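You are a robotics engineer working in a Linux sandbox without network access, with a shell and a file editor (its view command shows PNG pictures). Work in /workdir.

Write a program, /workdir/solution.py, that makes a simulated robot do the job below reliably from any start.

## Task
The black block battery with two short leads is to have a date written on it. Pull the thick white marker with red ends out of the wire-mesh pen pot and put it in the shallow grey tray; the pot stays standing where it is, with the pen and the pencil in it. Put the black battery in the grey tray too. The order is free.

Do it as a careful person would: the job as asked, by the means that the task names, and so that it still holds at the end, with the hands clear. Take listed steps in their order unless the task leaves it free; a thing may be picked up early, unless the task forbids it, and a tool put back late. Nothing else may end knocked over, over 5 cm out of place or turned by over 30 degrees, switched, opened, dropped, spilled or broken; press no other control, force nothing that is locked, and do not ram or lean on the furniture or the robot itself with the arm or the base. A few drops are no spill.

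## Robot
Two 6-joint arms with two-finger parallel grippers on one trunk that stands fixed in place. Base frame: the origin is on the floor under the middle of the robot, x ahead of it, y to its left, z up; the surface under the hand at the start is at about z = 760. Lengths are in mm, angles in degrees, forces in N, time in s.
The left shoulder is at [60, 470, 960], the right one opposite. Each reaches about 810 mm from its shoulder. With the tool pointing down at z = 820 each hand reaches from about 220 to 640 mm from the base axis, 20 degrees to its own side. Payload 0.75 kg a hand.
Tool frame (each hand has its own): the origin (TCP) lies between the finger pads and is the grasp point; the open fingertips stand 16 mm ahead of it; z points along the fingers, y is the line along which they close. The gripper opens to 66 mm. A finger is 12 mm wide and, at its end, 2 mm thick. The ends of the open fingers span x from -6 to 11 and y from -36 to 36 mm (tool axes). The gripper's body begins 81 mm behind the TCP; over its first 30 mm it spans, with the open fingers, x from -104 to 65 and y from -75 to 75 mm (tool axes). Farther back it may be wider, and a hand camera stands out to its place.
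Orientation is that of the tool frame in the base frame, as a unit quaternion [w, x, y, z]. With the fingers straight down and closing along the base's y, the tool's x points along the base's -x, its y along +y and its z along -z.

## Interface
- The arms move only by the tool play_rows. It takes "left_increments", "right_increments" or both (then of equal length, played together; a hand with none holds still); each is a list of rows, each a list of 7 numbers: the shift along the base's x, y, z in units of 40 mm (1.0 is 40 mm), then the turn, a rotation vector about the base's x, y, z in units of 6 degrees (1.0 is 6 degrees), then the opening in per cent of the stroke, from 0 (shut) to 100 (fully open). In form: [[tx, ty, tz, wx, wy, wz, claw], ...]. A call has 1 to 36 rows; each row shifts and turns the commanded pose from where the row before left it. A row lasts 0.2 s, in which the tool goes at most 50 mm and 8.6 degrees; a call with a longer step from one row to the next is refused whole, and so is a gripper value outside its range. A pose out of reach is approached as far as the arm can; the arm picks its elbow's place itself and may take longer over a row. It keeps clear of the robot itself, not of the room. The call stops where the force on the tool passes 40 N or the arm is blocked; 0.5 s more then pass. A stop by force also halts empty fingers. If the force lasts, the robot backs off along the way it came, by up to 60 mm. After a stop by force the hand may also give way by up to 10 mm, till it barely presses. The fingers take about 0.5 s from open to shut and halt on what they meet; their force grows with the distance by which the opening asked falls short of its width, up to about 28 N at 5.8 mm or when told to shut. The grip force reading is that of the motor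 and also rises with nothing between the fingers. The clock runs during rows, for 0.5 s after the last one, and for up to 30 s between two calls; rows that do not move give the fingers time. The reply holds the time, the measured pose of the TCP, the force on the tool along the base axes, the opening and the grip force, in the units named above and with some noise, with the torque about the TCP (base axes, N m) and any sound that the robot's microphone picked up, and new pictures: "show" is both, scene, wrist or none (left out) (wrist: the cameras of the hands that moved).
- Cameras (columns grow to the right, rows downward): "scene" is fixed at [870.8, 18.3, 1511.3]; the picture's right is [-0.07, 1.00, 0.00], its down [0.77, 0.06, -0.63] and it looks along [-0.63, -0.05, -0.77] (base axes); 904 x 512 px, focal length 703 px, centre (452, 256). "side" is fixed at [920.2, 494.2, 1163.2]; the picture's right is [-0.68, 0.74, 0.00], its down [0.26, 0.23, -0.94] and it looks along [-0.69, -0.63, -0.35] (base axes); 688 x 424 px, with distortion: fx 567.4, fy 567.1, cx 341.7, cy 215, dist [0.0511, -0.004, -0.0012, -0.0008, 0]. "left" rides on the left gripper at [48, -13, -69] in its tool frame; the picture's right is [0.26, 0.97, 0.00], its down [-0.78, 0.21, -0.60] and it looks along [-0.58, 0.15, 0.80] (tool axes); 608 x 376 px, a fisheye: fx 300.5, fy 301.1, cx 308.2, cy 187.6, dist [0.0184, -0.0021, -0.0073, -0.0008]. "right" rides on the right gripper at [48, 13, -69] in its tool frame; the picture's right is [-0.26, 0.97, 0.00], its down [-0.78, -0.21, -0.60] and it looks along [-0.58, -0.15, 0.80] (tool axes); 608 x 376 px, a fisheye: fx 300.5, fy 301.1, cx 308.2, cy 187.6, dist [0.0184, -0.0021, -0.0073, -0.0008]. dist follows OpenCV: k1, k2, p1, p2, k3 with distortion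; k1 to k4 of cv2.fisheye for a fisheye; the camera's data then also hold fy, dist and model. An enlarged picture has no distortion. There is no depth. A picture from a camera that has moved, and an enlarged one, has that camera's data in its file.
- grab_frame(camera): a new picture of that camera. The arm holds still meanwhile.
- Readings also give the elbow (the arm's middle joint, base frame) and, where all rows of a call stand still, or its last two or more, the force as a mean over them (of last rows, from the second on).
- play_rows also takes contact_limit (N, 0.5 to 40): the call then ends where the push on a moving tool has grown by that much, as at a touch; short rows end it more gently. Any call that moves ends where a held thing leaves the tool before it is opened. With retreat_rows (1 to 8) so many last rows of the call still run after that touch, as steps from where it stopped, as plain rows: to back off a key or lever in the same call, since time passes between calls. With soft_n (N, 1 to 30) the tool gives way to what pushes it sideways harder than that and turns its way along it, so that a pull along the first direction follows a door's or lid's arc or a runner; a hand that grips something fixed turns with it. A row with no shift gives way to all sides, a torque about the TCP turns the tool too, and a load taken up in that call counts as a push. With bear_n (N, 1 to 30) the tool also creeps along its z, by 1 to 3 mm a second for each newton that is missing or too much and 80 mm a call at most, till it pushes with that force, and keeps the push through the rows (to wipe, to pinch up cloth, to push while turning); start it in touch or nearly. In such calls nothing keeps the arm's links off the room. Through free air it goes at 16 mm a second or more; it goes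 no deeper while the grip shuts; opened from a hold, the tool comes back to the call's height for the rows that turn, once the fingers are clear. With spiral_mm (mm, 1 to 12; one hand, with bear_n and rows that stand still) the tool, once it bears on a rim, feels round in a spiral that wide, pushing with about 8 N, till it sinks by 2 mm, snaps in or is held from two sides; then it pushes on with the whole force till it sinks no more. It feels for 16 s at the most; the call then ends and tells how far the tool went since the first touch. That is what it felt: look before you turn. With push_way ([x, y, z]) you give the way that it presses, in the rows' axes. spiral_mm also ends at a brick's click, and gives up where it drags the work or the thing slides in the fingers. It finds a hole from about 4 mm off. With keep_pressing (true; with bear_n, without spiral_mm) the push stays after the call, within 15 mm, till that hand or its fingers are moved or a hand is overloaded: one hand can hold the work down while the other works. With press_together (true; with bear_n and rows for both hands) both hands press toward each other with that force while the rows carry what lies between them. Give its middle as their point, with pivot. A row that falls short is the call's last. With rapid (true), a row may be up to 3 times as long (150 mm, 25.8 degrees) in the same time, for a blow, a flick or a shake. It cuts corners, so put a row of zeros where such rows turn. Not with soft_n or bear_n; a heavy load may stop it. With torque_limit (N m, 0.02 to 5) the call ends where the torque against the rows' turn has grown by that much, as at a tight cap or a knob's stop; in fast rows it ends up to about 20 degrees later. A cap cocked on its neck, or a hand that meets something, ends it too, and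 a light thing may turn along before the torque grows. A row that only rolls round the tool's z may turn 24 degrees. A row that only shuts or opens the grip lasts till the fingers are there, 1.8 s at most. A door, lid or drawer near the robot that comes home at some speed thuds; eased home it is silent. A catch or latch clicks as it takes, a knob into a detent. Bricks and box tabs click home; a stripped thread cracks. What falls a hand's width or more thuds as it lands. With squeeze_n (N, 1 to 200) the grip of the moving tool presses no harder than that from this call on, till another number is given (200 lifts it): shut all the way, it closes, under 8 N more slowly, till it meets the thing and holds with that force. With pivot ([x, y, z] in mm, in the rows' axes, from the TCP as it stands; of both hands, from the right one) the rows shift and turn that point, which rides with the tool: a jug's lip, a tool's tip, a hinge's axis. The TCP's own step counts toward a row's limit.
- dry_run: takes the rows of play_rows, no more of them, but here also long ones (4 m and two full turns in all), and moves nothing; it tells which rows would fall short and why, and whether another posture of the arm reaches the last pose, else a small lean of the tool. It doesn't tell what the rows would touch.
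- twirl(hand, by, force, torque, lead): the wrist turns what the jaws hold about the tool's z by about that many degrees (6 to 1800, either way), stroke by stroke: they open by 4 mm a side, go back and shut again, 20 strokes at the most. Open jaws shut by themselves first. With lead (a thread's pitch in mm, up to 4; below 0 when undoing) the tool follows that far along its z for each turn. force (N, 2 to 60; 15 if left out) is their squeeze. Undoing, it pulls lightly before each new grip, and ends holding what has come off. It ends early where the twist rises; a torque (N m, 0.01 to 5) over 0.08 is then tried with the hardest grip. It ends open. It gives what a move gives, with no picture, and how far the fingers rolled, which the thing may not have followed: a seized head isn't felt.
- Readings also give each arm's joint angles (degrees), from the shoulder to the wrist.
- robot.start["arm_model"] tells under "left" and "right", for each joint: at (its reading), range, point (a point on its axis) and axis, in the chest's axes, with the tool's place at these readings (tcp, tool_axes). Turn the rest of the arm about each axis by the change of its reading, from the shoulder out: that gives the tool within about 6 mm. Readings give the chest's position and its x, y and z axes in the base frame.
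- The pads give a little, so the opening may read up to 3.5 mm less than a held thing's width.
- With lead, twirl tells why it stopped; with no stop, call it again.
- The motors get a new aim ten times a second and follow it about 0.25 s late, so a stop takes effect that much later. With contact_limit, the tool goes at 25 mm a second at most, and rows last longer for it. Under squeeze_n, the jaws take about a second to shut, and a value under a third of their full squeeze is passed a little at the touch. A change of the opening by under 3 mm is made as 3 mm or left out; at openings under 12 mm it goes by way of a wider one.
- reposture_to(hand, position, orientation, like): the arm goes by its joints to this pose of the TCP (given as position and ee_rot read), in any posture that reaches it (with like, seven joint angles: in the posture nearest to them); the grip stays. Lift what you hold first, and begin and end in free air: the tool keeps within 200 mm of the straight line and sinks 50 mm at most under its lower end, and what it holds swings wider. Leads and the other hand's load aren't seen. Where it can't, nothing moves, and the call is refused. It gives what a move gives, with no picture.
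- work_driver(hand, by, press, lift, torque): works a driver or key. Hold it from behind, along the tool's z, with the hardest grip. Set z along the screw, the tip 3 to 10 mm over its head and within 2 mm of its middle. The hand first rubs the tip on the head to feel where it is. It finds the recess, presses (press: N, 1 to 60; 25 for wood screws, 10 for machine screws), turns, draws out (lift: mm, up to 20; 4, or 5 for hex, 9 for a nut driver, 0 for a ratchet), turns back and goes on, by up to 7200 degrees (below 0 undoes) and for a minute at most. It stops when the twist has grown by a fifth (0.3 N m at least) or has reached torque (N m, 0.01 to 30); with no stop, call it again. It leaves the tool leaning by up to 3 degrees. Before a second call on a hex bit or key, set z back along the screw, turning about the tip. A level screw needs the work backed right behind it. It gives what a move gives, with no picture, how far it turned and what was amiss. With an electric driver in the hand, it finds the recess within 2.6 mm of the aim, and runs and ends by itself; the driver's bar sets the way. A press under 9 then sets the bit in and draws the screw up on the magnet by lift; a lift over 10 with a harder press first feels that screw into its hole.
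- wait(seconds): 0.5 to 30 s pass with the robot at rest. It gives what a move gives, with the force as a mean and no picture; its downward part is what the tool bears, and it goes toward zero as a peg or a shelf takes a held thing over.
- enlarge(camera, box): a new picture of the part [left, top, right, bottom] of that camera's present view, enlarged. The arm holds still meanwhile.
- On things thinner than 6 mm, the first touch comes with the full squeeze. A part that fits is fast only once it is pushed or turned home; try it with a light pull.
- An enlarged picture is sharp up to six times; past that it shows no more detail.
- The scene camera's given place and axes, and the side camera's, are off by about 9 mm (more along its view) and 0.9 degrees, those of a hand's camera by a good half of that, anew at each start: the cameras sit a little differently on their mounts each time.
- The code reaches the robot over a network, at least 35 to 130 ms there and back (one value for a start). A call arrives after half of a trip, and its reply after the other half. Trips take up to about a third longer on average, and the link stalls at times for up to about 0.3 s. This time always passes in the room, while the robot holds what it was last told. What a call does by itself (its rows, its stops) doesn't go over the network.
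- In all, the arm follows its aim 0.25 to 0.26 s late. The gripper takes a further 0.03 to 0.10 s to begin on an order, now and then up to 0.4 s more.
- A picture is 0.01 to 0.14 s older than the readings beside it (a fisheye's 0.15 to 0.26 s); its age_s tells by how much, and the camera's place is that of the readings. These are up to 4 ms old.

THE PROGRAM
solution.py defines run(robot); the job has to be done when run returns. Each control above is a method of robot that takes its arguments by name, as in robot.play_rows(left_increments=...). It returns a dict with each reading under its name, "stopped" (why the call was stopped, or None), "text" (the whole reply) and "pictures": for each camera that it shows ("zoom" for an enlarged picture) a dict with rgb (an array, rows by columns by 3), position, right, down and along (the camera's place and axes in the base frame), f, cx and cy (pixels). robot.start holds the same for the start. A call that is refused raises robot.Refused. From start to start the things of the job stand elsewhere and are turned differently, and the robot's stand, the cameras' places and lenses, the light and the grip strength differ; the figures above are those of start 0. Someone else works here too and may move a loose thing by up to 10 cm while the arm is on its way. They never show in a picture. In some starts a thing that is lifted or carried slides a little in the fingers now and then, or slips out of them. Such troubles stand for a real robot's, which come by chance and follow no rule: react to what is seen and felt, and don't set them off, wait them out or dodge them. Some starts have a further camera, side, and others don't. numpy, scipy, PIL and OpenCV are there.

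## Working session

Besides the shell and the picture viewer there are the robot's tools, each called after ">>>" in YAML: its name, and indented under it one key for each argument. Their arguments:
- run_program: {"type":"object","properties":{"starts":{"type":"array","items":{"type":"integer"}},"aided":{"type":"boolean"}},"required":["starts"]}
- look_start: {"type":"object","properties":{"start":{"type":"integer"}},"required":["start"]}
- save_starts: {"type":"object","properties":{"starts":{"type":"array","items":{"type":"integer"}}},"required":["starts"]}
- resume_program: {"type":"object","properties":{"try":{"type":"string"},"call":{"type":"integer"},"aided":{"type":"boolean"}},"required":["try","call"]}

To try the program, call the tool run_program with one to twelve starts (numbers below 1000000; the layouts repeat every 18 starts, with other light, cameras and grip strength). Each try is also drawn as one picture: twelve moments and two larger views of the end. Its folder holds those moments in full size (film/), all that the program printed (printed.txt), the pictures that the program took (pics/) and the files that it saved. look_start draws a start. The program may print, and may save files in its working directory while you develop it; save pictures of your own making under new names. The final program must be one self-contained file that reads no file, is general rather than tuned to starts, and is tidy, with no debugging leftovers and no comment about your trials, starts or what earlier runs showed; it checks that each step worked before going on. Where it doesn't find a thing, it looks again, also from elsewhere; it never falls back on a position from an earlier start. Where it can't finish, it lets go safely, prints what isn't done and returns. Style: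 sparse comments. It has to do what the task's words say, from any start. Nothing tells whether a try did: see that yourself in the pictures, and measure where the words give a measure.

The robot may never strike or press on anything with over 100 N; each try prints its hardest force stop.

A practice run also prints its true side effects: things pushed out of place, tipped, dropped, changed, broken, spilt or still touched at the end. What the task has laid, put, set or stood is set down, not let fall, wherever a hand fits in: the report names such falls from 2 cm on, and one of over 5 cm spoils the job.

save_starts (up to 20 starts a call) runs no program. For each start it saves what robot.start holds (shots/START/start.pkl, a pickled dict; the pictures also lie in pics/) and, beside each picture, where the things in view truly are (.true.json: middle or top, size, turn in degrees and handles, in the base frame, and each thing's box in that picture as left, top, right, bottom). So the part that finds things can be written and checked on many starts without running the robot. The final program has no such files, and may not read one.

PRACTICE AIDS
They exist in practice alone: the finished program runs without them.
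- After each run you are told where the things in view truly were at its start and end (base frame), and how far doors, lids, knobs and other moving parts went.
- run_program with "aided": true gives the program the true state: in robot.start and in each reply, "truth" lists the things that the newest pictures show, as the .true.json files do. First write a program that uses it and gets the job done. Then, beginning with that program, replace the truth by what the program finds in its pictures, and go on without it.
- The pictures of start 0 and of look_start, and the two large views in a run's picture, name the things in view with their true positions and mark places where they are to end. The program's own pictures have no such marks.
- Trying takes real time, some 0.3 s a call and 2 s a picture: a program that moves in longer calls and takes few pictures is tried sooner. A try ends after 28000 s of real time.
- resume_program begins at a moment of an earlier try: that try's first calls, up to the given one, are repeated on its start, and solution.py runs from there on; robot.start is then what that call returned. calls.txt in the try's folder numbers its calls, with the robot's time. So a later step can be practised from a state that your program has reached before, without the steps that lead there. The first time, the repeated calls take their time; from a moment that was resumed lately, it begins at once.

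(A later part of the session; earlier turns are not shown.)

```bash
cd /workdir && cat src/f_job.py; cat build.py; cat dev/ed.py
```

```text
ROUNDS = 16
CLOSE_UP = {"spread": (12, 12, 8, 3, 3, 10), "least_seen": 0.7}


def yaw_between(thing, seen):
    return 0.0 if thing.upright else (bearing_of(seen.axis) - bearing_of(thing.axis) + 90) % 180 - 90


def displacement(thing, seen):
    """The shift and the turn about the vertical that take a thing to where it is seen."""
    return pose(seen.centre, turn(UP, yaw_between(thing, seen))) @ pose(-thing.centre)


def plausible(thing):
    return thing is not None and thing.score > 0.6 * thing.kind.sure


def at_pot(thing, pot):
    ends = apply(thing.pose, [-20 * AHEAD, 20 * AHEAD]) * (1, 1, 0)
    return pot is not None and distance_to_line(pot.centre * (1, 1, 0), *ends).min() < 40


class Job:
    def __init__(self, robot):
        self.robot = robot
        self.arms = [Arm(robot, side) for side in ("left", "right")]
        self.cameras = [name for name in ("scene", "side") if name in robot.start["pictures"]]
        self.eyes = [np.array(robot.start["pictures"][name]["position"], float) for name in self.cameras]
        self.things, self.laid, self.mistakes, self.failed_grips = Things(), {}, [], []
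        self.attempt, self.setbacks = None, {BATTERY: 0, MARKER: 0}

    def other(self, arm):
        return self.arms[arm is self.arms[0]]

    def fixed_view(self, camera):
        return View(self.robot.grab_frame(camera=camera)["pictures"][camera])

    def enlarged(self, camera, view, point, radius):
        middle, half = view.project(point), radius * view.scale(point)
        box = np.clip([middle - half, middle + half], 0, view.size).round().astype(int)
        if camera is None or (box[1] - box[0]).min() < 16:
            return view
        return View(self.robot.enlarge(camera=camera, box=box.ravel().tolist())["pictures"]["zoom"], view.white)

    def views(self):
        """The fixed cameras; then these again with the arms aside; then the hand cameras over the table."""
        for again in (False, True):
            if again and not any([self.park(arm) for arm in self.arms]):
                break
            for camera in self.cameras:
                yield camera, self.fixed_view(camera)
        middle = self.things.middles().mean(0)
        for arm in sorted(self.arms, key=lambda arm: apart(arm.shoulder, middle)):
            self.park(self.other(arm))
            towards = bearing_of(middle - arm.shoulder)
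            for bearing, radius in ((towards, 430), (towards + 30, 430), (towards - 30, 430), (towards, 300)):
                arm.opening = STROKE
                spot = arm.shoulder + radius * heading(bearing) + 50 * UP
                arm.travel(pose(spot, turn(UP, bearing) @ turn(LEFT, -20) @ DOWN), self.things.obstacles(), 30)
                yield None, arm.look()

    def doubts(self, thing):
        """How often a hand has failed to find the thing about here."""
        return sum(other.kind is thing.kind and apart(other.centre, thing.centre) < 40 for other in self.mistakes)

    def checked(self, camera, view, guess):
        """A candidate, judged anew in an enlarged picture, or else by how sharply the hand camera shows it."""
        near = self.enlarged(camera, view, guess.centre, guess.kind.size[0] / 2 + 26)
        if near is view:
            guess = guess.scored(min(1.0, view.scale(guess.centre)))
        elif guess.kind is BATTERY:
            guess = battery_at(near, guess.centre)
        else:
            guess = judged_marker(near, guess, spread=(6, 6, 4, 3, 3, 4))
        laid = self.laid.get(guess.kind)
        return guess.scored(1.3 if laid and apart(guess.centre, laid.centre) < 60 else 1)

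    def sightings(self, camera, view, wanted):
        """The best candidate of each kind in one view."""
        pot, seen = best(find_pots(view)), []
        if plausible(pot) and wanted & {POT, MARKER}:
            near = self.enlarged(camera, view, pot.centre + 30 * UP, 105)
            pot = best([pot, judged_pot(near, pot, 8)])
            seen += [*pens_in_pot(near, pot), *filter(plausible, [marker_in_pot(near, pot)])]
        seen += filter(plausible, [pot, find_tray(view)])
        pot = pot if pot and pot.score > 0.45 else self.things.get(POT)
        for kind, find in ((BATTERY, find_batteries), (MARKER, find_lying_markers)):
            if kind not in wanted or any(thing.kind is kind and thing.score > kind.sure for thing in seen):
                continue
            guesses = [guess for guess in find(view, **({} if camera else CLOSE_UP)) if not at_pot(guess, pot)]
            for guess in sorted(guesses, key=lambda guess: -guess.score)[:3]:
                if guess.score > 0.15 and plausible(guess := self.checked(camera, view, guess)):
                    seen.append(guess.scored(0.75 ** max(0, self.doubts(guess) - 1)))
                    if seen[-1].score > 0.85:
                        break
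        debug("seen", camera, *map(show, seen))  # DEBUG
        return {thing.kind: thing for thing in sorted(seen, key=lambda thing: thing.score)}

    def survey(self):
        """Find everything afresh.

        Each camera is a little off, so later views are laid over the first, and what stands in the pot goes with the pot.
        """
        found, things, wanted = {}, {}, {TRAY, POT, BATTERY, MARKER, PEN, PENCIL}
        for camera, view in self.views():
            seen = self.sightings(camera, view, wanted)
            shifts = [found[kind].centre - seen[kind].centre for kind in (POT, TRAY) if kind in seen and kind not in wanted]
            shift = next((shift for shift in shifts if norm(shift) < 70), 0)
            for kind in wanted & seen.keys():
                thing = seen[kind].moved(-seen[POT].centre if seen[kind].upright else shift)
                found[kind] = best(filter(None, [found.get(kind), thing]))
            things = {kind: thing.moved(found[POT].centre) if thing.upright else thing for kind, thing in found.items()}
            wanted -= {kind for kind, thing in found.items() if thing.score > kind.sure}
            self.things.update(things)
            if camera == "scene":
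                overview = view, [link for arm in self.arms for link in arm.links()]
            if wanted <= {PEN, PENCIL}:
                break
        for kind in self.things.keys() - things.keys():
            del self.things[kind]
        self.things.chart(*overview)

    def park(self, arm):
        goal = parking(arm, self.things.middles(), self.eyes)
        if np.allclose(goal, arm.pose) or norm(goal[:3, 3] - arm.pose[:3, 3]) < 40:
            return False
        arm.travel(goal, self.things.obstacles(), 30)
        return True

    def plan(self, thing, ready=None):
        """The easiest grip, and whether it takes the thing to the tray or only to where the other arm takes over."""
        cheapest, choice = np.inf, None
        detour = 45 * (1 + (thing.kind is MARKER) + 2 * (thing.kind in self.laid))
        for arm in self.arms:
            def effort(grip):
                failures, changed = sum(map(grip.like, self.failed_grips)), ready is not None and not grip.like(ready)
                return grip.cost + 0.03 * norm(turn_between(arm.pose, grip.pose)) + 25 * max(0, failures - 1) + 50 * changed

            options = sorted(grips(arm, thing, self.things)[:600], key=effort)
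            for to_tray in (True, False):
                for grip in options[:80 if to_tray else 20]:
                    cost = effort(grip) + (0 if to_tray else detour)
                    if cost < cheapest:
                        cost += rest(grip, squeezed(thing, grip.pose), self.things, to_tray)[0]
                        if cost < cheapest:
                            cheapest, choice = cost, (grip, to_tray)
        if not choice:
            raise Setback(f"the {thing.kind.name} is out of reach")
        debug("plan", choice[0].arm.side, "cost", round(choice[0].cost), round(cheapest), "tray" if choice[1] else "relay",  # DEBUG
              choice[0].pose[:3, 3].round(), "z", choice[0].pose[:3, 2].round(2), "y", choice[0].pose[:3, 1].round(2))  # DEBUG
        return choice

    def seek(self, arm, thing):
        """Find the thing in the hand camera. Only there is its place known closely enough to grip it."""
        view = arm.look()
        if thing.kind is BATTERY:
            guesses = [levelled(guess) for guess in find_batteries(view, **CLOSE_UP)]
        elif thing.upright:
            guesses = find_plugs(view, thing)
        else:
            guesses = find_lying_markers(view, yaws=bearing_of(thing.axis) + np.arange(-21, 22, 3), **CLOSE_UP)
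        debug("seek", *map(show, guesses))  # DEBUG
        # The cameras disagree, but a big difference more likely means that the thing has been moved.
        reach, yaw = (75, 90) if self.doubts(thing) else (40, 25)
        seen = best(guess.scored(1 - apart(guess.centre, thing.centre) / 400) for guess in guesses
                    if apart(guess.centre, thing.centre) < reach and abs(yaw_between(thing, guess)) <= yaw)
        if not seen or seen.score < 0.28:
            self.mistakes.append(thing)
            raise Setback(f"the {thing.kind.name} is not where it was seen")
        ground = FLOOR if seen.upright else TABLE
        seen = arm.grounded(seen, seen.centre[2] + ground - lowest(seen.pose, body_box(seen.kind)))
        self.things.shift(seen.centre - thing.centre)
        self.things[thing.kind] = seen

    def track(self, arm, thing):
        """Find the thing again from close by, and tell how it lies off its expected pose."""
        view = arm.look()
        if thing.kind is BATTERY:
            seen = battery_about(view, thing, 12, **CLOSE_UP)
        elif thing.upright:
            seen = best([judged_plug(view, thing, 8), *find_plugs(view, thing)])
        else:
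            judged = partial(judged_marker, view, reach=7, spread=(8, 8, 5, 2, 2, 4), least_seen=0.5)
            seen = best(judged(thing.moved(shift)) for shift in grid((0, -8, 8), (0, -8, 8), [0]))
        debug("track", show(seen), (seen.centre - thing.centre).round(1), turn_between(thing.pose, seen.pose).round(1))  # DEBUG
        if not plausible(seen) or norm(seen.centre - thing.centre) > 22:
            raise Setback(f"the {thing.kind.name} is not before the fingers")
        return displacement(thing, arm.grounded(seen, thing.centre[2]))

    def approach(self, kind):
        """Bring a hand before the thing, and choose the grip by what it sees there."""
        grip, to_tray = self.plan(self.things[kind])
        for _ in range(4):
            self.attempt = aim = grip
            self.park(self.other(aim.arm))
            aim.arm.opening = STROKE
            aim.arm.travel(vantage(aim.pose, self.things[kind]), self.things.obstacles())
            self.seek(aim.arm, self.things[kind])
            grip, to_tray = self.plan(self.things[kind], aim)
            if grip.like(aim) and norm((grip.pose - aim.pose)[:3, 3]) < 45:
                return grip, to_tray
        raise Setback(f"the {kind.name} does not keep its place")

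    def pick(self, kind, grip):
        arm, thing = grip.arm, self.things[kind]
        goal, leeway = (grip.pose, (5, 4.5, 4.5)) if thing.upright else (raised(grip.pose, 8), (6, 4.5, 9))
        arm.opening, arm.engaged = GRIP_OPENING, True
        arm.settle(backed(goal, 75), 8)
        arm.settle(backed(goal, 40), 4)
        for attempt in range(4):
            change = self.track(arm, thing)
            self.things.shift(apply(change, thing.centre[None])[0] - thing.centre)
            goal, thing = change @ goal, replace(thing, pose=change @ thing.pose)
            miss = (inv(arm.pose) @ goal)[:3, 3]
            debug("miss", miss.round(1))  # DEBUG
            if (np.abs(miss) < leeway).all() or arm.leaning or attempt == 3:
                break
            arm.settle(goal, 3.5, step=8)
        if (np.abs(miss) > 2 * np.array(leeway)).any():
            raise Setback(f"the fingers did not get round the {kind.name}")
        if not thing.upright:
            arm.feel_down()
            debug("touch", round(arm.bottom(arm.pose) - TABLE, 1), "rise", round(arm.rise, 1))  # DEBUG
            arm.correct_height(TABLE - arm.bottom(arm.pose))
        arm.grip(0)
        debug("width", arm.width)  # DEBUG
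        if not 0.65 < arm.width / kind.size[1] < 1.3:
            raise Setback(f"the fingers did not close on the {kind.name}")
        arm.held = squeezed(thing, arm.pose)
        self.laid.pop(kind, None)
        if thing.upright:
            self.draw_out(arm, thing)
        else:
            arm.settle(raised(arm.pose, carrying_height(kind) - 5), 12)
        del self.things[kind]

    def draw_out(self, arm, marker):
        """Lift in short steps, so that the soft arm keeps its line; then draw back from the pens."""
        way, start = unit(marker.axis + UP), arm.pose
        start = pose(4 * unit((self.things[POT].centre - marker.centre) * (1, 1, 0))) @ start
        for _ in range(10):
            risen = (arm.pose - start)[:3, 3] @ way
            if risen > POT_RIM - FLOOR + 22:
                return arm.settle(pose(-70 * unit(start[:3, 2] * (1, 1, 0))) @ arm.pose, 30)
            arm.settle(pose((risen + 25) * way) @ start, 30, step=12)
        raise Setback("the marker does not come out of the pot")

    def held_seen(self, arm, view):
        """The marker is long, so it matters if it has slid or swung in the fingers."""
        if arm.held.kind is MARKER:
            held = Thing(MARKER, arm.pose @ arm.held.pose)
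            judged = partial(judged_marker, view, spread=(5,) * 6, least_seen=0.5)
            seen = best(judged(held.moved(slide * held.axis, swing * arm.pose[:3, 1]))
                        for slide, swing in grid((0, -8, -16), (0, -12, 12)))
            debug("held", round(seen.score, 2), ((inv(arm.pose) @ seen.pose - arm.held.pose)[:3, 3]).round(1),  # DEBUG
                  (turn_between(held.pose, seen.pose) @ arm.pose[:3, :3]).round(1))  # DEBUG
            if seen.score > MARKER.sure:
                arm.held = squeezed(seen, arm.pose)

    def tray_seen(self, arm, view):
        """Check the tray from the hand; where that fails, from the fixed cameras."""
        tray = self.things[TRAY]
        covered = view.area(apply(arm.pose @ arm.held.pose, block(*arm.held.kind.size)))
        view.free &= ~ndimage.binary_dilation(covered, iterations=10)
        seen = best(judged_tray(view, tray.moved(shift), 15, spread=(12, 12, 5, 3, 3, 4), least_seen=0.25)
                    .scored(1 - norm(shift) / 110) for shift in grid((0, -20, 20), (0, -20, 20), [0]))
        debug("tray", show(seen), (seen.centre - tray.centre).round(1), turn_between(tray.pose, seen.pose).round(1))  # DEBUG
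        if seen.score > 0.45 and apart(seen.centre, tray.centre) < 35:
            self.things.shift(arm.grounded(seen, tray.centre[2]).centre - tray.centre)
            self.things[TRAY] = self.things[TRAY].moved(0, turn_between(tray.pose, seen.pose) * UP)
            return True
        for camera in self.cameras:
            seen = find_tray(self.fixed_view(camera))
            debug("tray", camera, seen and show(seen))  # DEBUG
            if seen and seen.score > 0.4:
                if apart(seen.centre, tray.centre) < 35:
                    return True
                for kind in [*filter(self.things.stowed, self.laid), TRAY]:
                    self.things[kind] = replace(self.things[kind], pose=displacement(tray, seen) @ self.things[kind].pose)
                break
        return False

    def lay(self, grip, to_tray, leeway):
        arm, held, kind, tray = grip.arm, grip.arm.held, grip.arm.held.kind, self.things[TRAY]
        goal = rest(grip, held, self.things, to_tray)[1]
        if goal is None:
            raise Setback(f"there is no room for the {kind.name}")
        arm.travel(raised(goal, carrying_height(kind)), self.things.obstacles())
        view = arm.look()
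        self.held_seen(arm, view)
        if to_tray and not self.tray_seen(arm, view):
            raise Setback("the tray is not where it was seen")
        goal = self.things[TRAY].pose @ inv(tray.pose) @ goal @ held.pose @ inv(arm.held.pose)
        debug("goal", goal[:3, 3].round(), (goal @ arm.held.pose)[:3, 3].round(), "z", goal[:3, 2].round(2), arm.slack(goal).round())  # DEBUG
        arm.settle(raised(goal, 42), 6)
        if not arm.set_down(goal, leeway):
            arm.move(raised(goal, 60))
            raise Setback(f"the {kind.name} did not come to rest where it should")
        self.things[kind] = self.laid[kind] = Thing(kind, arm.pose @ arm.held.pose)
        arm.release(release_opening(kind))

    def place(self, grip, to_tray):
        """An early touch is the tray's rim, or, if it comes again, a thing that has slid in the fingers.

        Where the tray fails again and again, the thing goes on the table, to be taken anew.
        """
        for attempt in range(5):
            try:
                return self.lay(grip, to_tray and attempt < 3, 18 if to_tray and not attempt else 34)
            except Setback as setback:
                if not grip.arm.held or attempt == 4:
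                    raise
                print(f"Trying again: {setback}")

    def retire(self, arm):
        """Set down whatever is held, draw the open hand back and take the arm aside."""
        with suppress(Setback, self.robot.Refused):
            if arm.held:
                arm.feel_down()
        with suppress(Setback, self.robot.Refused):
            if arm.engaged:
                arm.release(max(arm.opening, arm.width + 16))
            self.park(arm)

    def due(self, kind):
        """What has fallen into the tray is taken up again and set down properly."""
        return not self.things.stowed(kind) or kind not in self.laid and self.setbacks[kind] < 4

    def work(self):
        searches = 0
        for _ in range(ROUNDS):
            kind = self.attempt = None
            for arm in self.arms:
                self.retire(arm)
            try:
                self.survey()
                due = list(filter(self.due, self.setbacks))
                ready = [kind for kind in due if {kind, TRAY, POT} <= self.things.keys()]
                searches += not ready
                if not due or searches > 1:
                    return
                if ready:
                    kind = min(ready, key=lambda kind: self.setbacks[kind] // 3)
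                    grip, to_tray = self.approach(kind)
                    self.pick(kind, grip)
                    self.place(grip, to_tray)
            except (Setback, self.robot.Refused) as setback:
                print(f"Trying again: {setback}")
                if kind:
                    self.setbacks[kind] += 1
                if self.attempt:
                    self.failed_grips.append(self.attempt)


def run(robot):
    robot = watched(robot)  # DEBUG
    job = Job(robot)
    job.work()
    for arm in job.arms:
        job.retire(arm)
    undone = [kind.name for kind in (BATTERY, MARKER) if not job.things.stowed(kind)]
    print(f"Not done: the tray does not hold the {' or the '.join(undone)}." if undone else "Both lie in the tray.")
import glob,sys
s=''.join(open(f).read() for f in sorted(glob.glob('/workdir/src/*.py')))
if 'final' in sys.argv: s=''.join(l for l in s.splitlines(True) if not l.rstrip().endswith('# DEBUG'))
else: s+=open('/workdir/dev/dbg.py').read()+f'\n_MODE = {sys.argv[-1]!r}\n'
open('/workdir/solution.py','w').write(s)
def sub(f,a,b):
    f='/workdir/src/'+{'a':'a_view','b':'b_fit','c':'c_find','d':'d_arm','e':'e_plan','f':'f_job'}[f]+'.py'
    s=open(f).read(); assert s.count(a)==1,(f,a,s.count(a)); open(f,'w').write(s.replace(a,b))
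```

```bash
cd /workdir && cat dev/rl.py; cat dev/e20.py; cat dev/e21.py; cat dev/e19.py; cat dev/e22.py; cat dev/e23.py; cat dev/pl2.py; cat dev/sm.sh; cat dev/sh.py dev/tq.py
```

```text
from lib import *
import json,glob
def runlog(d):
    L=[];f=open(f'/workdir/runs/{d}/log.pkl','rb')
    while True:
        try: L.append(pickle.load(f))
        except EOFError: return L
def pic(d,L,k,c=None):
    P=L[k][2]['pictures'];c=c or list(P)[0];p=dict(P[c]);n=sum(c in l[2]['pictures'] for l in L[:k]);p['rgb']=cv2.imread(sorted(glob.glob(f'/workdir/runs/{d}/pics/*_{c}.png'))[n])[...,::-1].copy();return p
def overlay(v,things,w=600):
    im=np.uint8(255*np.clip(v.picture['rgb']/v.white.mean()*.8,0,1)**.8)[...,::-1].copy();im[~v.free]//=2;im[~v.free,0]+=60
    k=w/im.shape[1];im=cv2.resize(im,None,fx=k,fy=k,interpolation=cv2.INTER_AREA)
    for t,col in zip(things,[(0,255,0),(0,0,255),(255,0,0),(0,255,255)]*5):
      for part in t.kind.parts or ([red_end(apply(inv(t.pose),v.eye[None])[0],*e) for e in (CAP,PLUG)] if t.kind is MARKER else []):
        c=apply(t.pose,part);m,_=outline(v,c,50)
        for p in (v.project(m@c)+.5)*k-.5:
            if np.abs(p).max()<1e4: cv2.circle(im,(int(round(p[0])),int(round(p[1]))),1,col,-1)
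    return im
import re
class FakeRobot:
    Refused=RuntimeError
    def __init__(s,d):
        s.d=d;s.L=runlog(d);s.start=s.reply(0)
    def reply(s,k):
        r=dict(s.L[k][2]);r['pictures']={c:pic(s.d,s.L,k,c) for c in r['pictures']};return r
    def play_rows(s,**a): return s.reply(s.k)
def looks(d,side=None):
    """replays the hand pictures of a run: yields call, arm, view"""
    R=FakeRobot(d);arms={s:Arm(R,s) for s in('left','right')};S.trace=lambda *a:0;dbg=S.debug
    for k,l in enumerate(R.L):
        if l[0]=='play_rows' and l[2]['pictures']:
            c=list(l[2]['pictures'])[0]
            if side and c!=side: continue
            R.k=k;S.debug=lambda *a:0;v=arms[c].look();S.debug=dbg;yield k,arms[c],v
def true_at(L,k,name):
    out=None
    for l in L[:k+1]:
        t=l[2].get('truth') or []
        for x in (t.get('things',[]) if isinstance(t,dict) else t):
            if x['name']==name and 'centre' in x: out=x
    return out
def cache(pat='*'):
    for f in sorted(glob.glob(f'/workdir/dev/hc/{pat}.pkl')):
        for e in pickle.load(open(f,'rb')):
            v=View(e['picture'],e['white'],e['shift']);v.free=np.unpackbits(e['free'])[:v.free.size].reshape(v.free.shape)>0
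            yield e,v
# placement error in the tray: believed against true, at the look over the tray and at the end
from rl import *
import glob,re
num=lambda s:np.array(re.findall(r'-?\d+\.?\d*',s),float)
for b in sys.argv[1:]:
  for p in sorted(glob.glob(f'/workdir/runs/{b}*')):
    d=p.split('/')[-1]
    try: L=runlog(d)
    except Exception: continue
    T=open(p+'/trace.txt').read().splitlines();tray=None
    for i,l in enumerate(T):
        if re.match(r'\[\d+\] tray tray',l): tray=num(re.search(r'tray\(([^)]*)\)',l)[1]);kl=int(num(l)[0]);tl=l;fb=''
        if re.match(r'\[\d+\] tray (scene|side)',l): fb='FALLBACK'
        if re.match(r'\[\d+\] goal',l): g=num(l);gi=i
        if re.match(r'\[\d+\] above',l) and tray is not None and gi>0:
            k=int(num(l)[0])
            if k-kl>12: continue
            side=[x for x in L[k][1] if x.endswith('increments')][0].split('_')[0];w=L[k][2][side+'_gripper_width']
            name='marker pen' if w<18 else 'torch battery';tcp=np.array(L[k][2][side+'_position']);tcp0=np.array(L[kl][2][side+'_position'])
            ks=[j for j in range(k,len(L)) if L[j][0]=='grab_frame']
            if not ks: continue
            rel=lambda j:(np.array(true_at(L,j,name)['centre'])-true_at(L,j,'parts tray')['centre'])[:2]
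            bel=(g[4:6]+tcp[:2]-g[1:3])-tray[:2];bel0=(g[4:6]+tcp0[:2]-g[1:3])-tray[:2]
            R=turn(UP,tray[3])[:2,:2]
            print(d[:3]+'_'+d[9:],side[0],name[:3],'k',kl,'s',tray[5],'plan',((g[4:6]-tray[:2])@R).round(),'look',((rel(kl)-bel0)@R).round(),'arm',((tcp[:2]-g[1:3])@R).round(),'end',((rel(ks[0])-bel)@R).round(),'dyaw',round((true_at(L,kl,'parts tray')['yaw']-tray[3]+90)%180-90),'above',num(l)[1],fb)
from rl import *
import re
num=lambda s:np.array(re.findall(r'-?\d+\.?\d*',s),float)
ims=[]
for a in sys.argv[1:]:
    d,k=a.split(':');k=int(k)
    l=[l for l in open(f'/workdir/runs/{d}/trace.txt') if l.startswith(f'[{k}] tray tray')][0];t=num(re.search(r'tray\(([^)]*)\)',l)[1])
    for kk,arm,v in looks(d):
        if kk==k: break
    T=Thing(TRAY,pose([t[0],t[1],772.5],turn(UP,t[3])))
    im=overlay(v,[T],500);cv2.putText(im,a,(5,20),0,.6,(0,255,0),2);ims.append(im)
while len(ims)%3: ims.append(ims[0]*0)
cv2.imwrite('v/sh.png',np.vstack([np.hstack(ims[i:i+3]) for i in range(0,len(ims),3)]))
from rl import *
import glob,re
out=[]
for b in sys.argv[1:]:
  for p in sorted(glob.glob(f'/workdir/runs/{b}_start*')):
    d=p.split('/')[-1]
    try: L=runlog(d)
    except Exception: continue
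    k=len(L)-1
    try:
        t=true_at(L,k,'parts tray');T=standing(TRAY,t['centre'],t['yaw']);row=[d[:3]+'_'+d[9:],int(d[9:])%18]
        for kd,n in ((BATTERY,'torch battery'),(MARKER,'marker pen')):
            x=true_at(L,k,n);X=standing(kd,x['centre'],x['yaw']);row+=[round(float(inside(T,X.pose,kd))),(inv(T.pose)@X.pose)[:2,3].round().astype(int).tolist(),round(x['centre'][2])]
        out.append(row)
    except Exception as e: print(d,e)
for c in (2,5):
    print('margins',sorted(r[c] for r in out))
    for r in sorted(out,key=lambda r:r[c])[:5]: print(r)
print('z',sorted({r[4] for r in out}),sorted({r[7] for r in out}))
# data set of the looks over the tray -> dev/trays.pkl
from rl import *
import glob,re
num=lambda s:np.array(re.findall(r'-?\d+\.?\d*',s),float)
D=[]
for b in sys.argv[1:]:
  for p in sorted(glob.glob(f'/workdir/runs/{b}*')):
    d=p.split('/')[-1]
    try: L=runlog(d)
    except Exception: continue
    T=open(p+'/trace.txt').read().splitlines();tray=None;todo={};at=None
    for i,l in enumerate(T):
        m=re.match(r'\s+\[(\d+)\] t[\d.]+ (\w+) at \[([^\]]*)\]',l)
        if m: rise=num(m[3])[2]-L[int(m[1])][2][m[2]+'_position'][2]
        if re.match(r'\[\d+\] tray tray',l):
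            tray=num(re.search(r'tray\(([^)]*)\)',l)[1]);kl=int(num(l)[0]);dd=num(l.split(')')[1]);r0=rise
        if re.match(r'\[\d+\] goal',l): g=num(l)
        if re.match(r'\[\d+\] above',l) and tray is not None:
            k=int(num(l)[0]);ks=[j for j in range(k,len(L)) if L[j][0]=='grab_frame']
            if k-kl>12 or not ks or '!!' in T[i+1]+T[min(i+2,len(T)-1)]: continue
            side=[x for x in L[k][1] if x.endswith('increments')][0].split('_')[0];w=L[k][2][side+'_gripper_width']
            if w<10: continue
            name='marker pen' if w<18 else 'torch battery';tcp=np.array(L[k][2][side+'_position']);tcp0=np.array(L[kl][2][side+'_position'])
            rel=lambda j:np.array(true_at(L,j,name)['centre'])-true_at(L,j,'parts tray')['centre']
            todo[kl]=dict(id=d[:3]+'_'+d[9:],k=kl,kind=name[:3],rise=r0,prior=tray[:3]-dd[:3],yaw=tray[3]-dd[5],old=tray[:3],s=tray[5],held=g[4:7]-g[1:4],tcp0=tcp0,tcp=tcp,look=rel(kl),end=rel(ks[0]),tyaw=true_at(L,kl,'parts tray')['yaw'],hyaw=true_at(L,kl,name)['yaw'],ttrue=true_at(L,kl,'parts tray')['centre'])
    for k,arm,v in looks(d):
        if k in todo:
            e=todo[k];v.eye=v.eye+e['rise']*UP;e.update(pic=v.picture,white=v.white,eye=v.eye,free=np.packbits(v.free),pose=raised(arm.pose,e['rise']),side=arm.side);D.append(e)
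pickle.dump(D,open('/workdir/dev/trays.pkl','wb'));print(len(D))
from rl import *
D=pickle.load(open('/workdir/dev/trays.pkl','rb'))
def load(e):
    v=View(e['pic'],e['white']);v.eye=e['eye'];v.free=np.unpackbits(e['free'])[:376*608].reshape(376,608)>0
    kd=MARKER if e['kind']=='mar' else BATTERY;c=e['pose'][:3,3]+e['held'];way=heading(bearing_of(e['held'])) if kd is MARKER else heading(e['hyaw'])
    H=Thing(kd,pose(c,turn(UP,bearing_of(way))))
    v.free&=~ndimage.binary_dilation(v.area(apply(H.pose,block(*kd.size))),iterations=10)
    return v,Thing(TRAY,pose([*e['prior'][:2],772.5],turn(UP,e['yaw']))),H
def walls(v,T):
    a=grid(np.linspace(-95,95,20),(-75,75),[12]);b=grid((-100,100),np.linspace(-70,70,15),[12])
    return [10*v.shows(v.project(apply(T.pose,x)),6).sum() for x in (a,b)]
def errs(e,T,H,tilt):
    c=H.centre;n=T.pose[:3,2] if tilt else UP
    land=c-n*((c-T.centre)@n)+(e['tcp']-e['tcp0'])*(1,1,0)
    r=(land-T.centre)@T.pose[:3,:3];y=e['yaw']+(e['tyaw']-e['yaw']+90)%180-90
    return (e['end']@turn(UP,y)-r)[:2]
if __name__=='__main__':
  for name,spread in (('now',(12,12,5,3,3,4)),('z12',(15,15,12,3,3,4)),('z12t5',(15,15,12,5,5,4)),('z12t1',(15,15,12,1,1,4))):
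    R=[]
    for e in D:
        v,T,H=load(e)
        s=best(judged_tray(v,T.moved(sh),15,spread=spread,least_seen=0.25).scored(1-norm(sh)/110) for sh in grid((0,-20,20),(0,-20,20),[0]))
        R.append([*errs(e,s,H,0),*errs(e,s,H,1),s.score,*walls(v,s),e['kind']=='mar',*errs(e,T,H,0)])
    R=np.array(R);good=(R[:,5:7].min(1)>=60)&(R[:,4]>.45);np.save(f'/workdir/dev/R_{name}.npy',R)
    f=lambda x:np.percentile(np.abs(x).max(1),[50,80,95,100]).round()
    print(name,'n',good.sum(),'of',len(R),'| 2-way: flat',f(R[good,:2]),'tilt',f(R[good,2:4]),'| rest: flat',f(R[~good,:2]),'| prior',f(R[:,8:10]),'| markers 2-way',int(R[good,7].sum()),'of',int(R[:,7].sum()))
# offline: plans and carrying paths with the chart from a run's scene picture
from rl import *
from pl import things as true_things, Fake
import time
S.debug=lambda *a:0
def run(d):
    L=runlog(d);i=int(d.split('start')[1]);p=lay(i%18)['pen pot'];R=turn(UP,p['yaw']+90)
    c=np.array(p['centre'])*(1,1,0)+R@[150,320,0];torch=c+np.concatenate([cylinder(15,z,z+15) for z in (775,805,837)])
    k=[k for k,l in enumerate(L) if l[0]=='grab_frame' and 'scene' in l[2]['pictures']][-1]
    J=Job(Fake(i%18));v=View(pic(d,L,k));last=[l[2] for l in L[:k] if 'left_position' in l[2]][-1]
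    for a in J.arms: a.note(last)
    th=true_things(i%18);t=true_at(L,k,'parts tray');th[TRAY]=standing(TRAY,t['centre'],t['yaw'])
    pot=best(find_pots(v));sh=(pot.centre-p['centre'])*(1,1,0);sh*=norm(sh)<60
    J.things.update(th);J.things.shift(sh);J.things.chart(v,[l for a in J.arms for l in a.links()]);J.things.shift(-sh)
    top=J.things.clutter[J.things.clutter[:,2]>845]
    print('---',d,i%18,'points',len(J.things.clutter),'torch',apart(top,c).min().round())
    for kd in (BATTERY,BATTERY,BATTERY,MARKER):
        if J.things.stowed(kd): continue
        t0=time.time();th=J.things[kd];g,pl=J.plan(th);held=squeezed(th,g.pose);arm=g.arm
        cost,goal=rest(g,held,J.things,pl);del J.things[kd];t1=time.time()
        arm.held=held;arm.opening=0;arm.width=kd.size[1]
        arm.pose=pose(-70*unit(g.pose[:3,2]*(1,1,0)))@raised(g.pose,121) if th.upright else raised(g.pose,45);sl0=arm.slack(arm.pose)
        got={};arm.settle=lambda goal,w,step,**c:got.update(c);arm.reposture=lambda g:got.update(vias=(),spin='REPOSTURE')
        up=raised(goal,carrying_height(kd));arm.travel(up,J.things.obstacles())
        P=path(arm.pose,up,np.linspace(0,1,120),got['vias'],got['spin'] if got['spin']!='REPOSTURE' else 0)
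        obs=[torch,surface(J.things[POT]),surface(J.things[TRAY]),SHELF]
        print('  ',kd.name[:3],arm.side[0],'T' if pl else 'R','c',round(g.cost),round(cost),'sl',sl0.round(),arm.slack(goal).round(),'len',norm(np.diff(P[:,:3,3],axis=0),axis=1).sum().round(),'spin',got['spin'],'zmax',P[:,2,3].max().round(),'gaps',arm.gaps(P,obs,arm.width,held).min(1).round(),'rest torch',arm.gaps(goal[None],[torch],30,held).round().item(),f'{t1-t0:.1f}+{time.time()-t1:.1f}s')
        J.things[kd]=Thing(kd,goal@held.pose);arm.held=None
for d in sys.argv[1:]: run(d)
#!/bin/bash
# summary of a batch
for d in /workdir/runs/$1_start*; do echo "== $(basename $d)"; grep "!!\|touch\|above\|width\|plan " $d/trace.txt | sed -E 's/ z \[.*//; s/ +/ /g' | tr '\n' ';' | cut -c1-${2:-900}; echo; done
from rl import *
d=sys.argv[1];L=runlog(d);ims=[]
for k in map(int,sys.argv[3:]):
    p=pic(d,L,k);im=p['rgb'][...,::-1];s=min(376/im.shape[0],608/im.shape[1]);im=cv2.resize(im,None,fx=s,fy=s,interpolation=cv2.INTER_AREA);o=np.zeros((376,608,3),np.uint8);o[:im.shape[0],:im.shape[1]]=im[:376,:608];o=np.uint8(255*(o/255)**.8);cv2.putText(o,str(k),(5,20),0,.7,(0,255,0),2);ims.append(o)
n=int(sys.argv[2])
while len(ims)%n: ims.append(ims[0]*0)
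cv2.imwrite('v/sh.png',np.vstack([np.hstack(ims[i:i+n]) for i in range(0,len(ims),n)]))
import sys,re,subprocess
o=subprocess.run(['python','/workdir/dev/tr.py',*sys.argv[1:4]],capture_output=True,text=True).stdout
for l in o.splitlines():
    if ' mount ' in l: continue
    if ' seen ' in l: l=' '.join([re.match(r'\[\d+\] seen \w+',l)[0]]+[x for x in re.findall(r'\w+\([^)]*\)',l) if re.match(sys.argv[4] if len(sys.argv)>4 else 'marker',x)])
    print(re.sub(r' +',' ',l)[:170])
```

```bash
cd /workdir && ls runs | cut -c1-3 | uniq -c | tail -15; export OMP_NUM_THREADS=1; python dev/e20.py 022 020 032 2>&1 | cut -c1-170; cat dev/dbg.py
```

```text
      8 018
      8 019
     10 020
      8 021
     12 022
     12 023
      4 024
      1 025
      1 026
      1 027
      1 028
      1 029
      1 030
     12 031
      2 032
022_240 l tor k 35 s 1.0 plan [-43.  24.] look [-8.  2.] arm [-1.  0.] end [-2.  3.] dyaw 1 above 1.8 
022_240 l mar k 65 s 0.88 plan [  1. -24.] look [ 5. -0.] arm [-2. -2.] end [10.  2.] dyaw 1 above 3.1 
022_241 l tor k 50 s 1.0 plan [28. 23.] look [ 9. -6.] arm [2. 0.] end [ 3. -3.] dyaw -1 above 3.2 
022_241 l mar k 80 s 0.6 plan [ -0. -24.] look [-8.  4.] arm [ 3. -1.] end [-11.   6.] dyaw 2 above -6.0 
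022_242 l tor k 67 s 0.74 plan [-28. -25.] look [-7. 19.] arm [-1.  1.] end [-2. 21.] dyaw -4 above 10.9 
022_242 l mar k 98 s 0.45 plan [-1. -3.] look [-5. 15.] arm [-1. -0.] end [ 1. 29.] dyaw -3 above -15.2 FALLBACK
022_243 l tor k 36 s 0.94 plan [42. 23.] look [ -4. -11.] arm [ 0. -0.] end [-8. -6.] dyaw -3 above 9.2 
022_243 l mar k 67 s 0.62 plan [  1. -25.] look [-1.  6.] arm [ 1. -1.] end [-6. 10.] dyaw -3 above -5.6 
022_244 l tor k 66 s 0.87 plan [-29. -23.] look [-1.  0.] arm [ 2. -0.] end [1. 6.] dyaw 4 above 0.8 
022_244 l mar k 96 s 0.79 plan [-0. 24.] look [-27.  -4.] arm [1. 0.] end [-25.   2.] dyaw 4 above 6.5 
022_245 l tor k 64 s 0.85 plan [ 28. -24.] look [12. -3.] arm [-0.  2.] end [17. -4.] dyaw -1 above 7.8 
022_245 l mar k 94 s 0.62 plan [-1. 24.] look [-20.   7.] arm [-4.  1.] end [-16.   7.] dyaw 1 above -1.4 
022_246 l tor k 94 s 0.94 plan [42. 23.] look [ 8. -4.] arm [-1. -2.] end [12.  2.] dyaw -3 above 5.6 
022_246 l mar k 125 s 0.78 plan [  0. -12.] look [0. 3.] arm [-1.  0.] end [3. 6.] dyaw -2 above -1.7 
022_247 r tor k 23 s 0.96 plan [-27. -24.] look [-13.   5.] arm [ 2. -3.] end [-12.   6.] dyaw -2 above 1.7 
022_247 l mar k 53 s 1.0 plan [ 0. 24.] look [ 5. -3.] arm [-1. -0.] end [ 7. -2.] dyaw 3 above 2.4 
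022_248 r tor k 47 s 1.0 plan [-43.  24.] look [-6.  5.] arm [-0. -3.] end [-5.  8.] dyaw 0 above 0.8 
022_248 l mar k 78 s 0.88 plan [  0. -24.] look [8. 0.] arm [-1.  0.] end [ 9. -4.] dyaw -1 above 1.0 
022_249 l tor k 49 s 0.94 plan [28. 24.] look [12. -1.] arm [0. 1.] end [18. -2.] dyaw 1 above 2.9 
022_249 l mar k 81 s 0.94 plan [  0. -12.] look [ 4. -3.] arm [-4. -2.] end [ 7. -4.] dyaw 0 above -1.5 
022_250 l tor k 51 s 1.0 plan [28. 24.] look [10. -9.] arm [1. 6.] end [ 11. -13.] dyaw -2 above 5.3 
022_250 l mar k 82 s 0.41 plan [ -1. -23.] look [-30.   4.] arm [ 0. -0.] end [-27.   8.] dyaw -2 above -17.5 FALLBACK
022_251 l tor k 22 s 1.0 plan [-14. -24.] look [ 13. -14.] arm [ 0. -4.] end [ 11. -12.] dyaw -1 above -0.8 
022_251 l mar k 54 s 0.78 plan [ 1. 24.] look [24.  5.] arm [ 1. -0.] end [25.  9.] dyaw -2 above -0.8 
020_222 l tor k 47 s 0.75 plan [-28.  24.] look [-11.   0.] arm [-4.  0.] end [-5.  2.] dyaw 2 above 3.0 
020_222 l mar k 97 s 0.81 plan [ -0. -24.] look [-2. -6.] arm [-4. -2.] end [ 0. -1.] dyaw 2 above 1.8 
020_224 l tor k 56 s 0.69 plan [43. 24.] look [ 9. -8.] arm [-0.  0.] end [19. -4.] dyaw -4 above 12.0 
020_224 l mar k 108 s 0.91 plan [-14.  -0.] look [-3.  1.] arm [-2. -0.] end [1. 0.] dyaw -4 above 3.0 
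020_225 l tor k 46 s 0.78 plan [-28. -23.] look [ 4. -8.] arm [ 1. -0.] end [-1. -4.] dyaw -3 above 5.7 
020_225 l mar k 75 s 0.77 plan [-0. 23.] look [1. 0.] arm [1. 0.] end [-4.  2.] dyaw -2 above 0.2 
020_226 l tor k 53 s 0.82 plan [ 28. -24.] look [-2.  9.] arm [ 0. -2.] end [ 1. 15.] dyaw 8 above 2.5 
020_226 l mar k 111 s 0.69 plan [ 0. 23.] look [4. 6.] arm [-1. -1.] end [ 4. 11.] dyaw 2 above 0.6 
020_227 l tor k 46 s 1.0 plan [-27. -24.] look [12. -8.] arm [-1.  0.] end [ 16. -12.] dyaw -1 above 4.6 
020_227 l mar k 74 s 0.96 plan [ 0. 24.] look [-7. -1.] arm [-0.  2.] end [-4. -2.] dyaw -1 above 2.0 
020_228 l tor k 79 s 0.46 plan [ 28. -24.] look [ 1. 18.] arm [-4. -5.] end [ 3. 22.] dyaw -2 above -3.8 
020_228 l mar k 111 s 0.74 plan [-14.  36.] look [ 2. -2.] arm [2. 0.] end [4. 2.] dyaw -2 above -6.8 
020_229 l tor k 44 s 0.75 plan [-28.  24.] look [-11.   2.] arm [-3.  0.] end [-5.  4.] dyaw 4 above 3.4 
020_229 l mar k 73 s 0.69 plan [  0. -23.] look [-2. -5.] arm [-2. -0.] end [-1. -1.] dyaw 3 above -2.4 
020_230 r tor k 21 s 0.97 plan [-42.  23.] look [-6.  7.] arm [-0. -4.] end [-7.  8.] dyaw -1 above 4.5 
020_230 l mar k 72 s 0.75 plan [ -0. -24.] look [-5.  1.] arm [ 1. -0.] end [ -2. -10.] dyaw -2 above -0.2 
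020_231 l mar k 72 s 0.88 plan [0. 0.] look [3. 2.] arm [-1.  0.] end [7. 5.] dyaw 0 above 0.7 
020_231 l tor k 100 s 0.56 plan [-42. -25.] look [13. -8.] arm [-2.  1.] end [16. -7.] dyaw 2 above 1.4 
020_232 l tor k 61 s 0.88 plan [ 28. -23.] look [-17.  11.] arm [-0. -3.] end [-18.  15.] dyaw 0 above 3.5 
020_232 l mar k 92 s 0.5 plan [ 1. 23.] look [ 15. -10.] arm [-2. -3.] end [15.  6.] dyaw 0 above -8.2 
032_31013 l tor k 23 s 1.0 plan [42. 24.] look [ 8. 20.] arm [-1. -2.] end [ 7. 24.] dyaw 1 above 2.8 
032_31013 l mar k 53 s 0.69 plan [  0. -24.] look [4. 6.] arm [ 0. -0.] end [5. 8.] dyaw 0 above -1.7 
032_915366 l tor k 47 s 0.74 plan [ 28. -24.] look [-12.   5.] arm [-0. -3.] end [-9.  8.] dyaw -2 above 10.5 
032_915366 l mar k 79 s 0.0 plan [15. 31.] look [-60.  -8.] arm [-1. -1.] end [-58.  -5.] dyaw -2 above -14.8 FALLBACK


# ---- practice only
import pickle as _pickle, time as _time
_LOG = []
_STATE = {}
np.set_printoptions(suppress=True, linewidth=200)


_print = print


def _note(*a):
    with open("trace.txt", "a") as f:
        _print(*a, file=f)


def print(*a):
    _print(f"[{len(_LOG)}]", *a)
    _note(f"[{len(_LOG)}] !!", *a)


def debug(*a):
    _note(f"[{len(_LOG)}]", *a)


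def show(t):
    yaw = np.degrees(np.arctan2(t.axis[1], t.axis[0]))
    return f"{t.kind.name}({t.centre[0]:.0f},{t.centre[1]:.0f},{t.centre[2]:.0f} yaw{yaw:.0f} el{np.degrees(np.arcsin(np.clip(t.axis[2], -1, 1))):.0f} s{t.score:.2f})"


def trace(arm, goal):
    r = _STATE.get("last")
    if r and not r.get("pictures"):
        _note(f"   [{len(_LOG)}] t{r['time']} {arm.side} at", arm.pose[:3, 3].round(1), "err", (arm.pose - goal)[:3, 3].round(1), turn_between(goal, arm.pose).round(1),
              "F", r[arm.side + "_force"], "w", arm.width, "sl", arm.slack(arm.pose).round(), (arm.stopped or "").replace("the force on the tool changed by as much as was asked; the commanded pose now", "TOUCH")[:60], *[l for l in r["text"].splitlines() if "sound" in l or "hear" in l])


class watched:
    def __init__(self, robot):
        self._robot, self.start, self.Refused = robot, robot.start, robot.Refused
        self._known = {}
        self._keep("start", {}, robot.start)

    def _keep(self, name, args, r):
        slim = {k: v for k, v in r.items() if k != "pictures"}
        slim["pictures"] = {c: {k: v for k, v in p.items() if k != "rgb"} for c, p in r.get("pictures", {}).items()}
        with open("log.pkl", "ab") as f:
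            _pickle.dump((name, args, slim), f)
        _STATE["last"] = r
        if "left_gripper_width" in r:
            _STATE["read"] = r
        _STATE.setdefault("seed", int(r["pictures"]["scene"]["position"][0] * 10) if name == "start" else 0)
        truth = r.get("truth") or []
        for t in truth.get("things", []) if isinstance(truth, dict) else truth:
            if t["name"] in ("torch battery", "marker pen", "pen pot", "parts tray") and "centre" in t:
                c = np.array(t["centre"])
                if norm(c - self._known.get(t["name"], 0)) > 2:
                    self._known[t["name"]] = c
                    _note(f"      TRUE {t['name']}", c, "yaw", t.get("yaw"), "tilt", t.get("tilt"))

    def __getattr__(self, name):
        def call(**args):
            if _MODE == "slip" and name == "play_rows":
                args = _inject(args)
            r = getattr(self._robot, name)(**args)
            _LOG.append(name)
            self._keep(name, args, r)
            return r
        return call


def _inject(args):
    key = [k for k in args if k.endswith("increments")][0]
    side, rows, last = key.split("_")[0], args[key], _STATE["read"]
    rng = np.random.default_rng(abs(_STATE["seed"]))
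    lo, hi, n = (12, 18, rng.integers(2, 11)) if rng.random() < 0.3 else (19, 24, rng.integers(1, 12))
    if _STATE.get("slipped") or len(rows) < 2 or "bear_n" in args or not (rows[0][6] == 0 and lo < last[side + "_gripper_width"] < hi):
        return args
    _STATE["n"] = _STATE.get("n", 0) + 1 + (len(rows) > 7)
    if _STATE["n"] >= n * (1 if lo < 15 else 0.6):
        cut = int(rng.random() * len(rows)) + 1
        _STATE["slipped"] = True
        _note("INJECT", lo, n, cut, len(rows))
        return {key: rows[:cut] + [[0] * 6 + [55]] * 4 + [[0] * 7] * 4}
    return args
```

```bash
cd /workdir && export OMP_NUM_THREADS=1; python dev/e21.py 032_start31013:23 022_start242:67 020_start228:79 020_start232:61 022_start251:22 032_start915366:79; grep -n "" runs/032_start31013/trace.txt | sed -n 1,50p | cut -c1-190
```

```text
1:      TRUE marker pen [472. -33. 831.] yaw 17.0 tilt 90
2:      TRUE torch battery [ 387. -124.  770.] yaw -73.0 tilt 0
3:      TRUE pen pot [470. -50. 809.] yaw -90.0 tilt 0
4:      TRUE parts tray [432. 163. 772.] yaw -115.0 tilt 0
5:[0] travel left [ 270.  106. 1072.] [ 301.  535. 1030.] 432.0 ([[286.0, 320.0, 1051.0]], 0)
6:   [1] t4.2 left at [ 298.5  532.5 1033.5] err [-2.9 -2.1  3.5] [-1.1  0.1 -0.2] F [-11.5, -4.0, -6.0] w 66.0 sl 80.0 
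7:[1] travel right [ 327. -136. 1056.] [ 301. -535. 1030.] 401.0 ([[314.0, -335.0, 1043.0]], 0)
8:   [2] t8.1 right at [ 299.7 -534.2 1036.5] err [-1.7  0.6  6.5] [ 0.9 -0.5 -0.1] F [-3.5, 2.6, -0.1] w 66.0 sl 80.0 
9:[5] seen scene pen(449,-78,834 yaw-30 el79 s0.83) pencil(487,-65,849 yaw-32 el82 s0.76) marker(463,-33,834 yaw12 el90 s1.00) pot(459,-49,809 yaw-4 el0 s0.83) tray(418,165,772 yaw65 el-0 s0
10:[5] plan left cost 36 44 tray [ 361. -117.  786.] z [ 0.27 -0.47 -0.84] y [0.95 0.29 0.14]
11:[5] travel left [ 298.  532. 1034.] [329. -52. 870.] 608.0 ([[314.0, 240.0, 952.0]], 0)
12:   [6] t19.3 left at [328.7 -43.3 864.8] err [ 0.1  9.1 -5.5] [0.4 0.7 0.3] F [-7.8, 17.6, 2.1] w 66.0 sl 33.0 
13:   [7] t20.3 left at [329.7 -52.9 870.8] err [ 1.1 -0.5  0.5] [-0.  -0.4 -0.1] F [-8.5, 18.9, 0.2] w 66.0 sl 34.0 
14:[8] mount left [ 3. -2. -0.] 0.61
15:[8] seek battery(490,-30,769 yaw164 el0 s0.01) battery(379,-114,768 yaw107 el0 s0.76) battery(595,6,763 yaw103 el0 s0.07) battery(518,-83,768 yaw152 el0 s0.00) battery(661,-8,768 yaw18 el
16:[8] plan left cost 36 42 tray [ 377. -112.  786.] z [ 0.27 -0.47 -0.84] y [0.95 0.29 0.14]
17:   [9] t24.5 left at [353.9 -78.1 855.5] err [-3.  -1.7 -1.2] [-0.2  0.3 -0.3] F [-11.9, 19.3, -0.1] w 48.0 sl 41.0 
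18:   [10] t25.7 left at [366.  -93.6 826.3] err [-0.2 -0.6 -1. ] [ 0.2  0.1 -0. ] F [-12.0, 21.9, 2.9] w 48.0 sl 41.0 
19:[11] track battery(372,-105,778 yaw111 el1 s0.73) [-6.4  9.6  7.9] [0.5 1.2 3.8]
20:[11] miss [ 5. -2. 26.]
21:   [12] t28.5 left at [373.5 -99.4 793.6] err [ 3.2  3.1 -0.2] [0.3 0.2 0.2] F [-10.2, 21.3, 4.9] w 48.0 sl 38.0 
22:   [13] t29.6 left at [ 370.8 -104.   794.8] err [ 0.5 -1.5  1. ] [-0.2 -0.3 -0.3] F [-8.0, 15.9, 4.3] w 48.0 sl 38.0 
23:[14] track battery(375,-108,767 yaw111 el4 s0.75) [ 2.4 -3.8 -3.1] [2.9 2.9 0.3]
24:[14] miss [0.  0.5 5.1]
25:   [15] t34.4 left at [ 371.4 -106.4  778.8] err [  0.6  -2.2 -19.2] [-0.6 -0.5 -0. ] F [-6.5, 14.7, 9.1] w 47.9 sl 33.0 
26:   [16] t38.0 left at [ 371.5 -106.8  778.9] err [ 0.1 -0.4  0.1] [-0.1 -0.1  0.1] F [-4.4, 9.7, 9.7] w 47.8 sl 32.0 
27:[16] touch -4.6 rise -3.1
28:      TRUE torch battery [ 382. -126.  774.] yaw -71.0 tilt 11
29:   [17] t39.4 left at [ 370.7 -106.8  781.1] err [-0.8  0.  -2.4] [ 0.1  0.1 -0.1] F [-8.0, 15.0, 5.6] w 21.0 sl 33.0 
30:[17] width 21.0
31:      TRUE torch battery [ 380. -119.  782.] yaw -70.0 tilt 11
32:   [18] t40.9 left at [368.1 -99.3 790.3] err [ -2.6   7.5 -35.3] [2.7 1.4 0.3] F [2.1, -2.7, -8.8] w 20.9 sl 40.0 
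33:      TRUE torch battery [ 383. -127.  815.] yaw -71.0 tilt 11
34:   [19] t42.1 left at [ 370.6 -107.3  822.8] err [-0.1 -0.5 -2.8] [ 0.5  0.2 -0. ] F [-0.9, 4.3, -9.5] w 20.9 sl 38.0 
35:[19] travel left [ 371. -107.  823.] [428. 222. 835.] 777.0 ([[239.0, -23.0, 889.0]], 0)
36:      TRUE torch battery [416. 228. 864.] yaw 98.0 tilt 9
37:   [20] t49.9 left at [428.2 212.6 872.5] err [-0.  -9.3 37.1] [ 4.5  1.7 -0.3] F [-20.9, 18.0, -0.2] w 20.9 sl 25.0 
38:      TRUE torch battery [415. 238. 814.] yaw 99.0 tilt 8
39:   [21] t51.1 left at [426.4 222.8 824.9] err [ -1.8   0.9 -10.5] [1.1 1.4 0.3] F [17.1, -15.5, -2.5] w 20.9 sl 32.0 
40:      TRUE torch battery [416. 237. 819.] yaw 99.0 tilt 8
41:   [22] t52.1 left at [428.1 222.9 830.5] err [-0.1  1.  -4.9] [0.1 0.1 0.1] F [19.6, -18.3, -5.0] w 20.9 sl 32.0 
42:[23] tray tray(427,167,772 yaw64 el-0 s1.00) [-2.9 -9.1 -0. ] [ 0.1  0.6 -0.8]
43:[23] goal [426. 213. 786.] [424. 215. 774.] z [-0.19  0.51 -0.84] 31.0
44:      TRUE torch battery [414. 229. 821.] yaw 98.0 tilt 8
45:   [24] t54.1 left at [425.8 215.2 832.7] err [-0.1  2.3  4.9] [-0.3 -0.4  0. ] F [-9.0, 8.3, -4.1] w 20.9 sl 32.0 
46:      TRUE torch battery [417. 226. 811.] yaw 98.0 tilt 8
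47:   [25] t55.5 left at [428.1 211.8 822.7] err [ 2.2 -1.1 10.9] [-0.9 -0.7 -0. ] F [-17.1, 14.3, 3.6] w 20.9 sl 32.0 
48:      TRUE torch battery [416. 226. 800.] yaw 98.0 tilt 8
49:   [26] t56.5 left at [427.1 211.3 812. ] err [ 1.2 -1.6  0.2] [-0.3 -0.4  0.1] F [-12.9, 12.1, 2.2] w 20.9 sl 31.0 
50:      TRUE torch battery [415. 226. 777.] yaw 98.0 tilt 7
```

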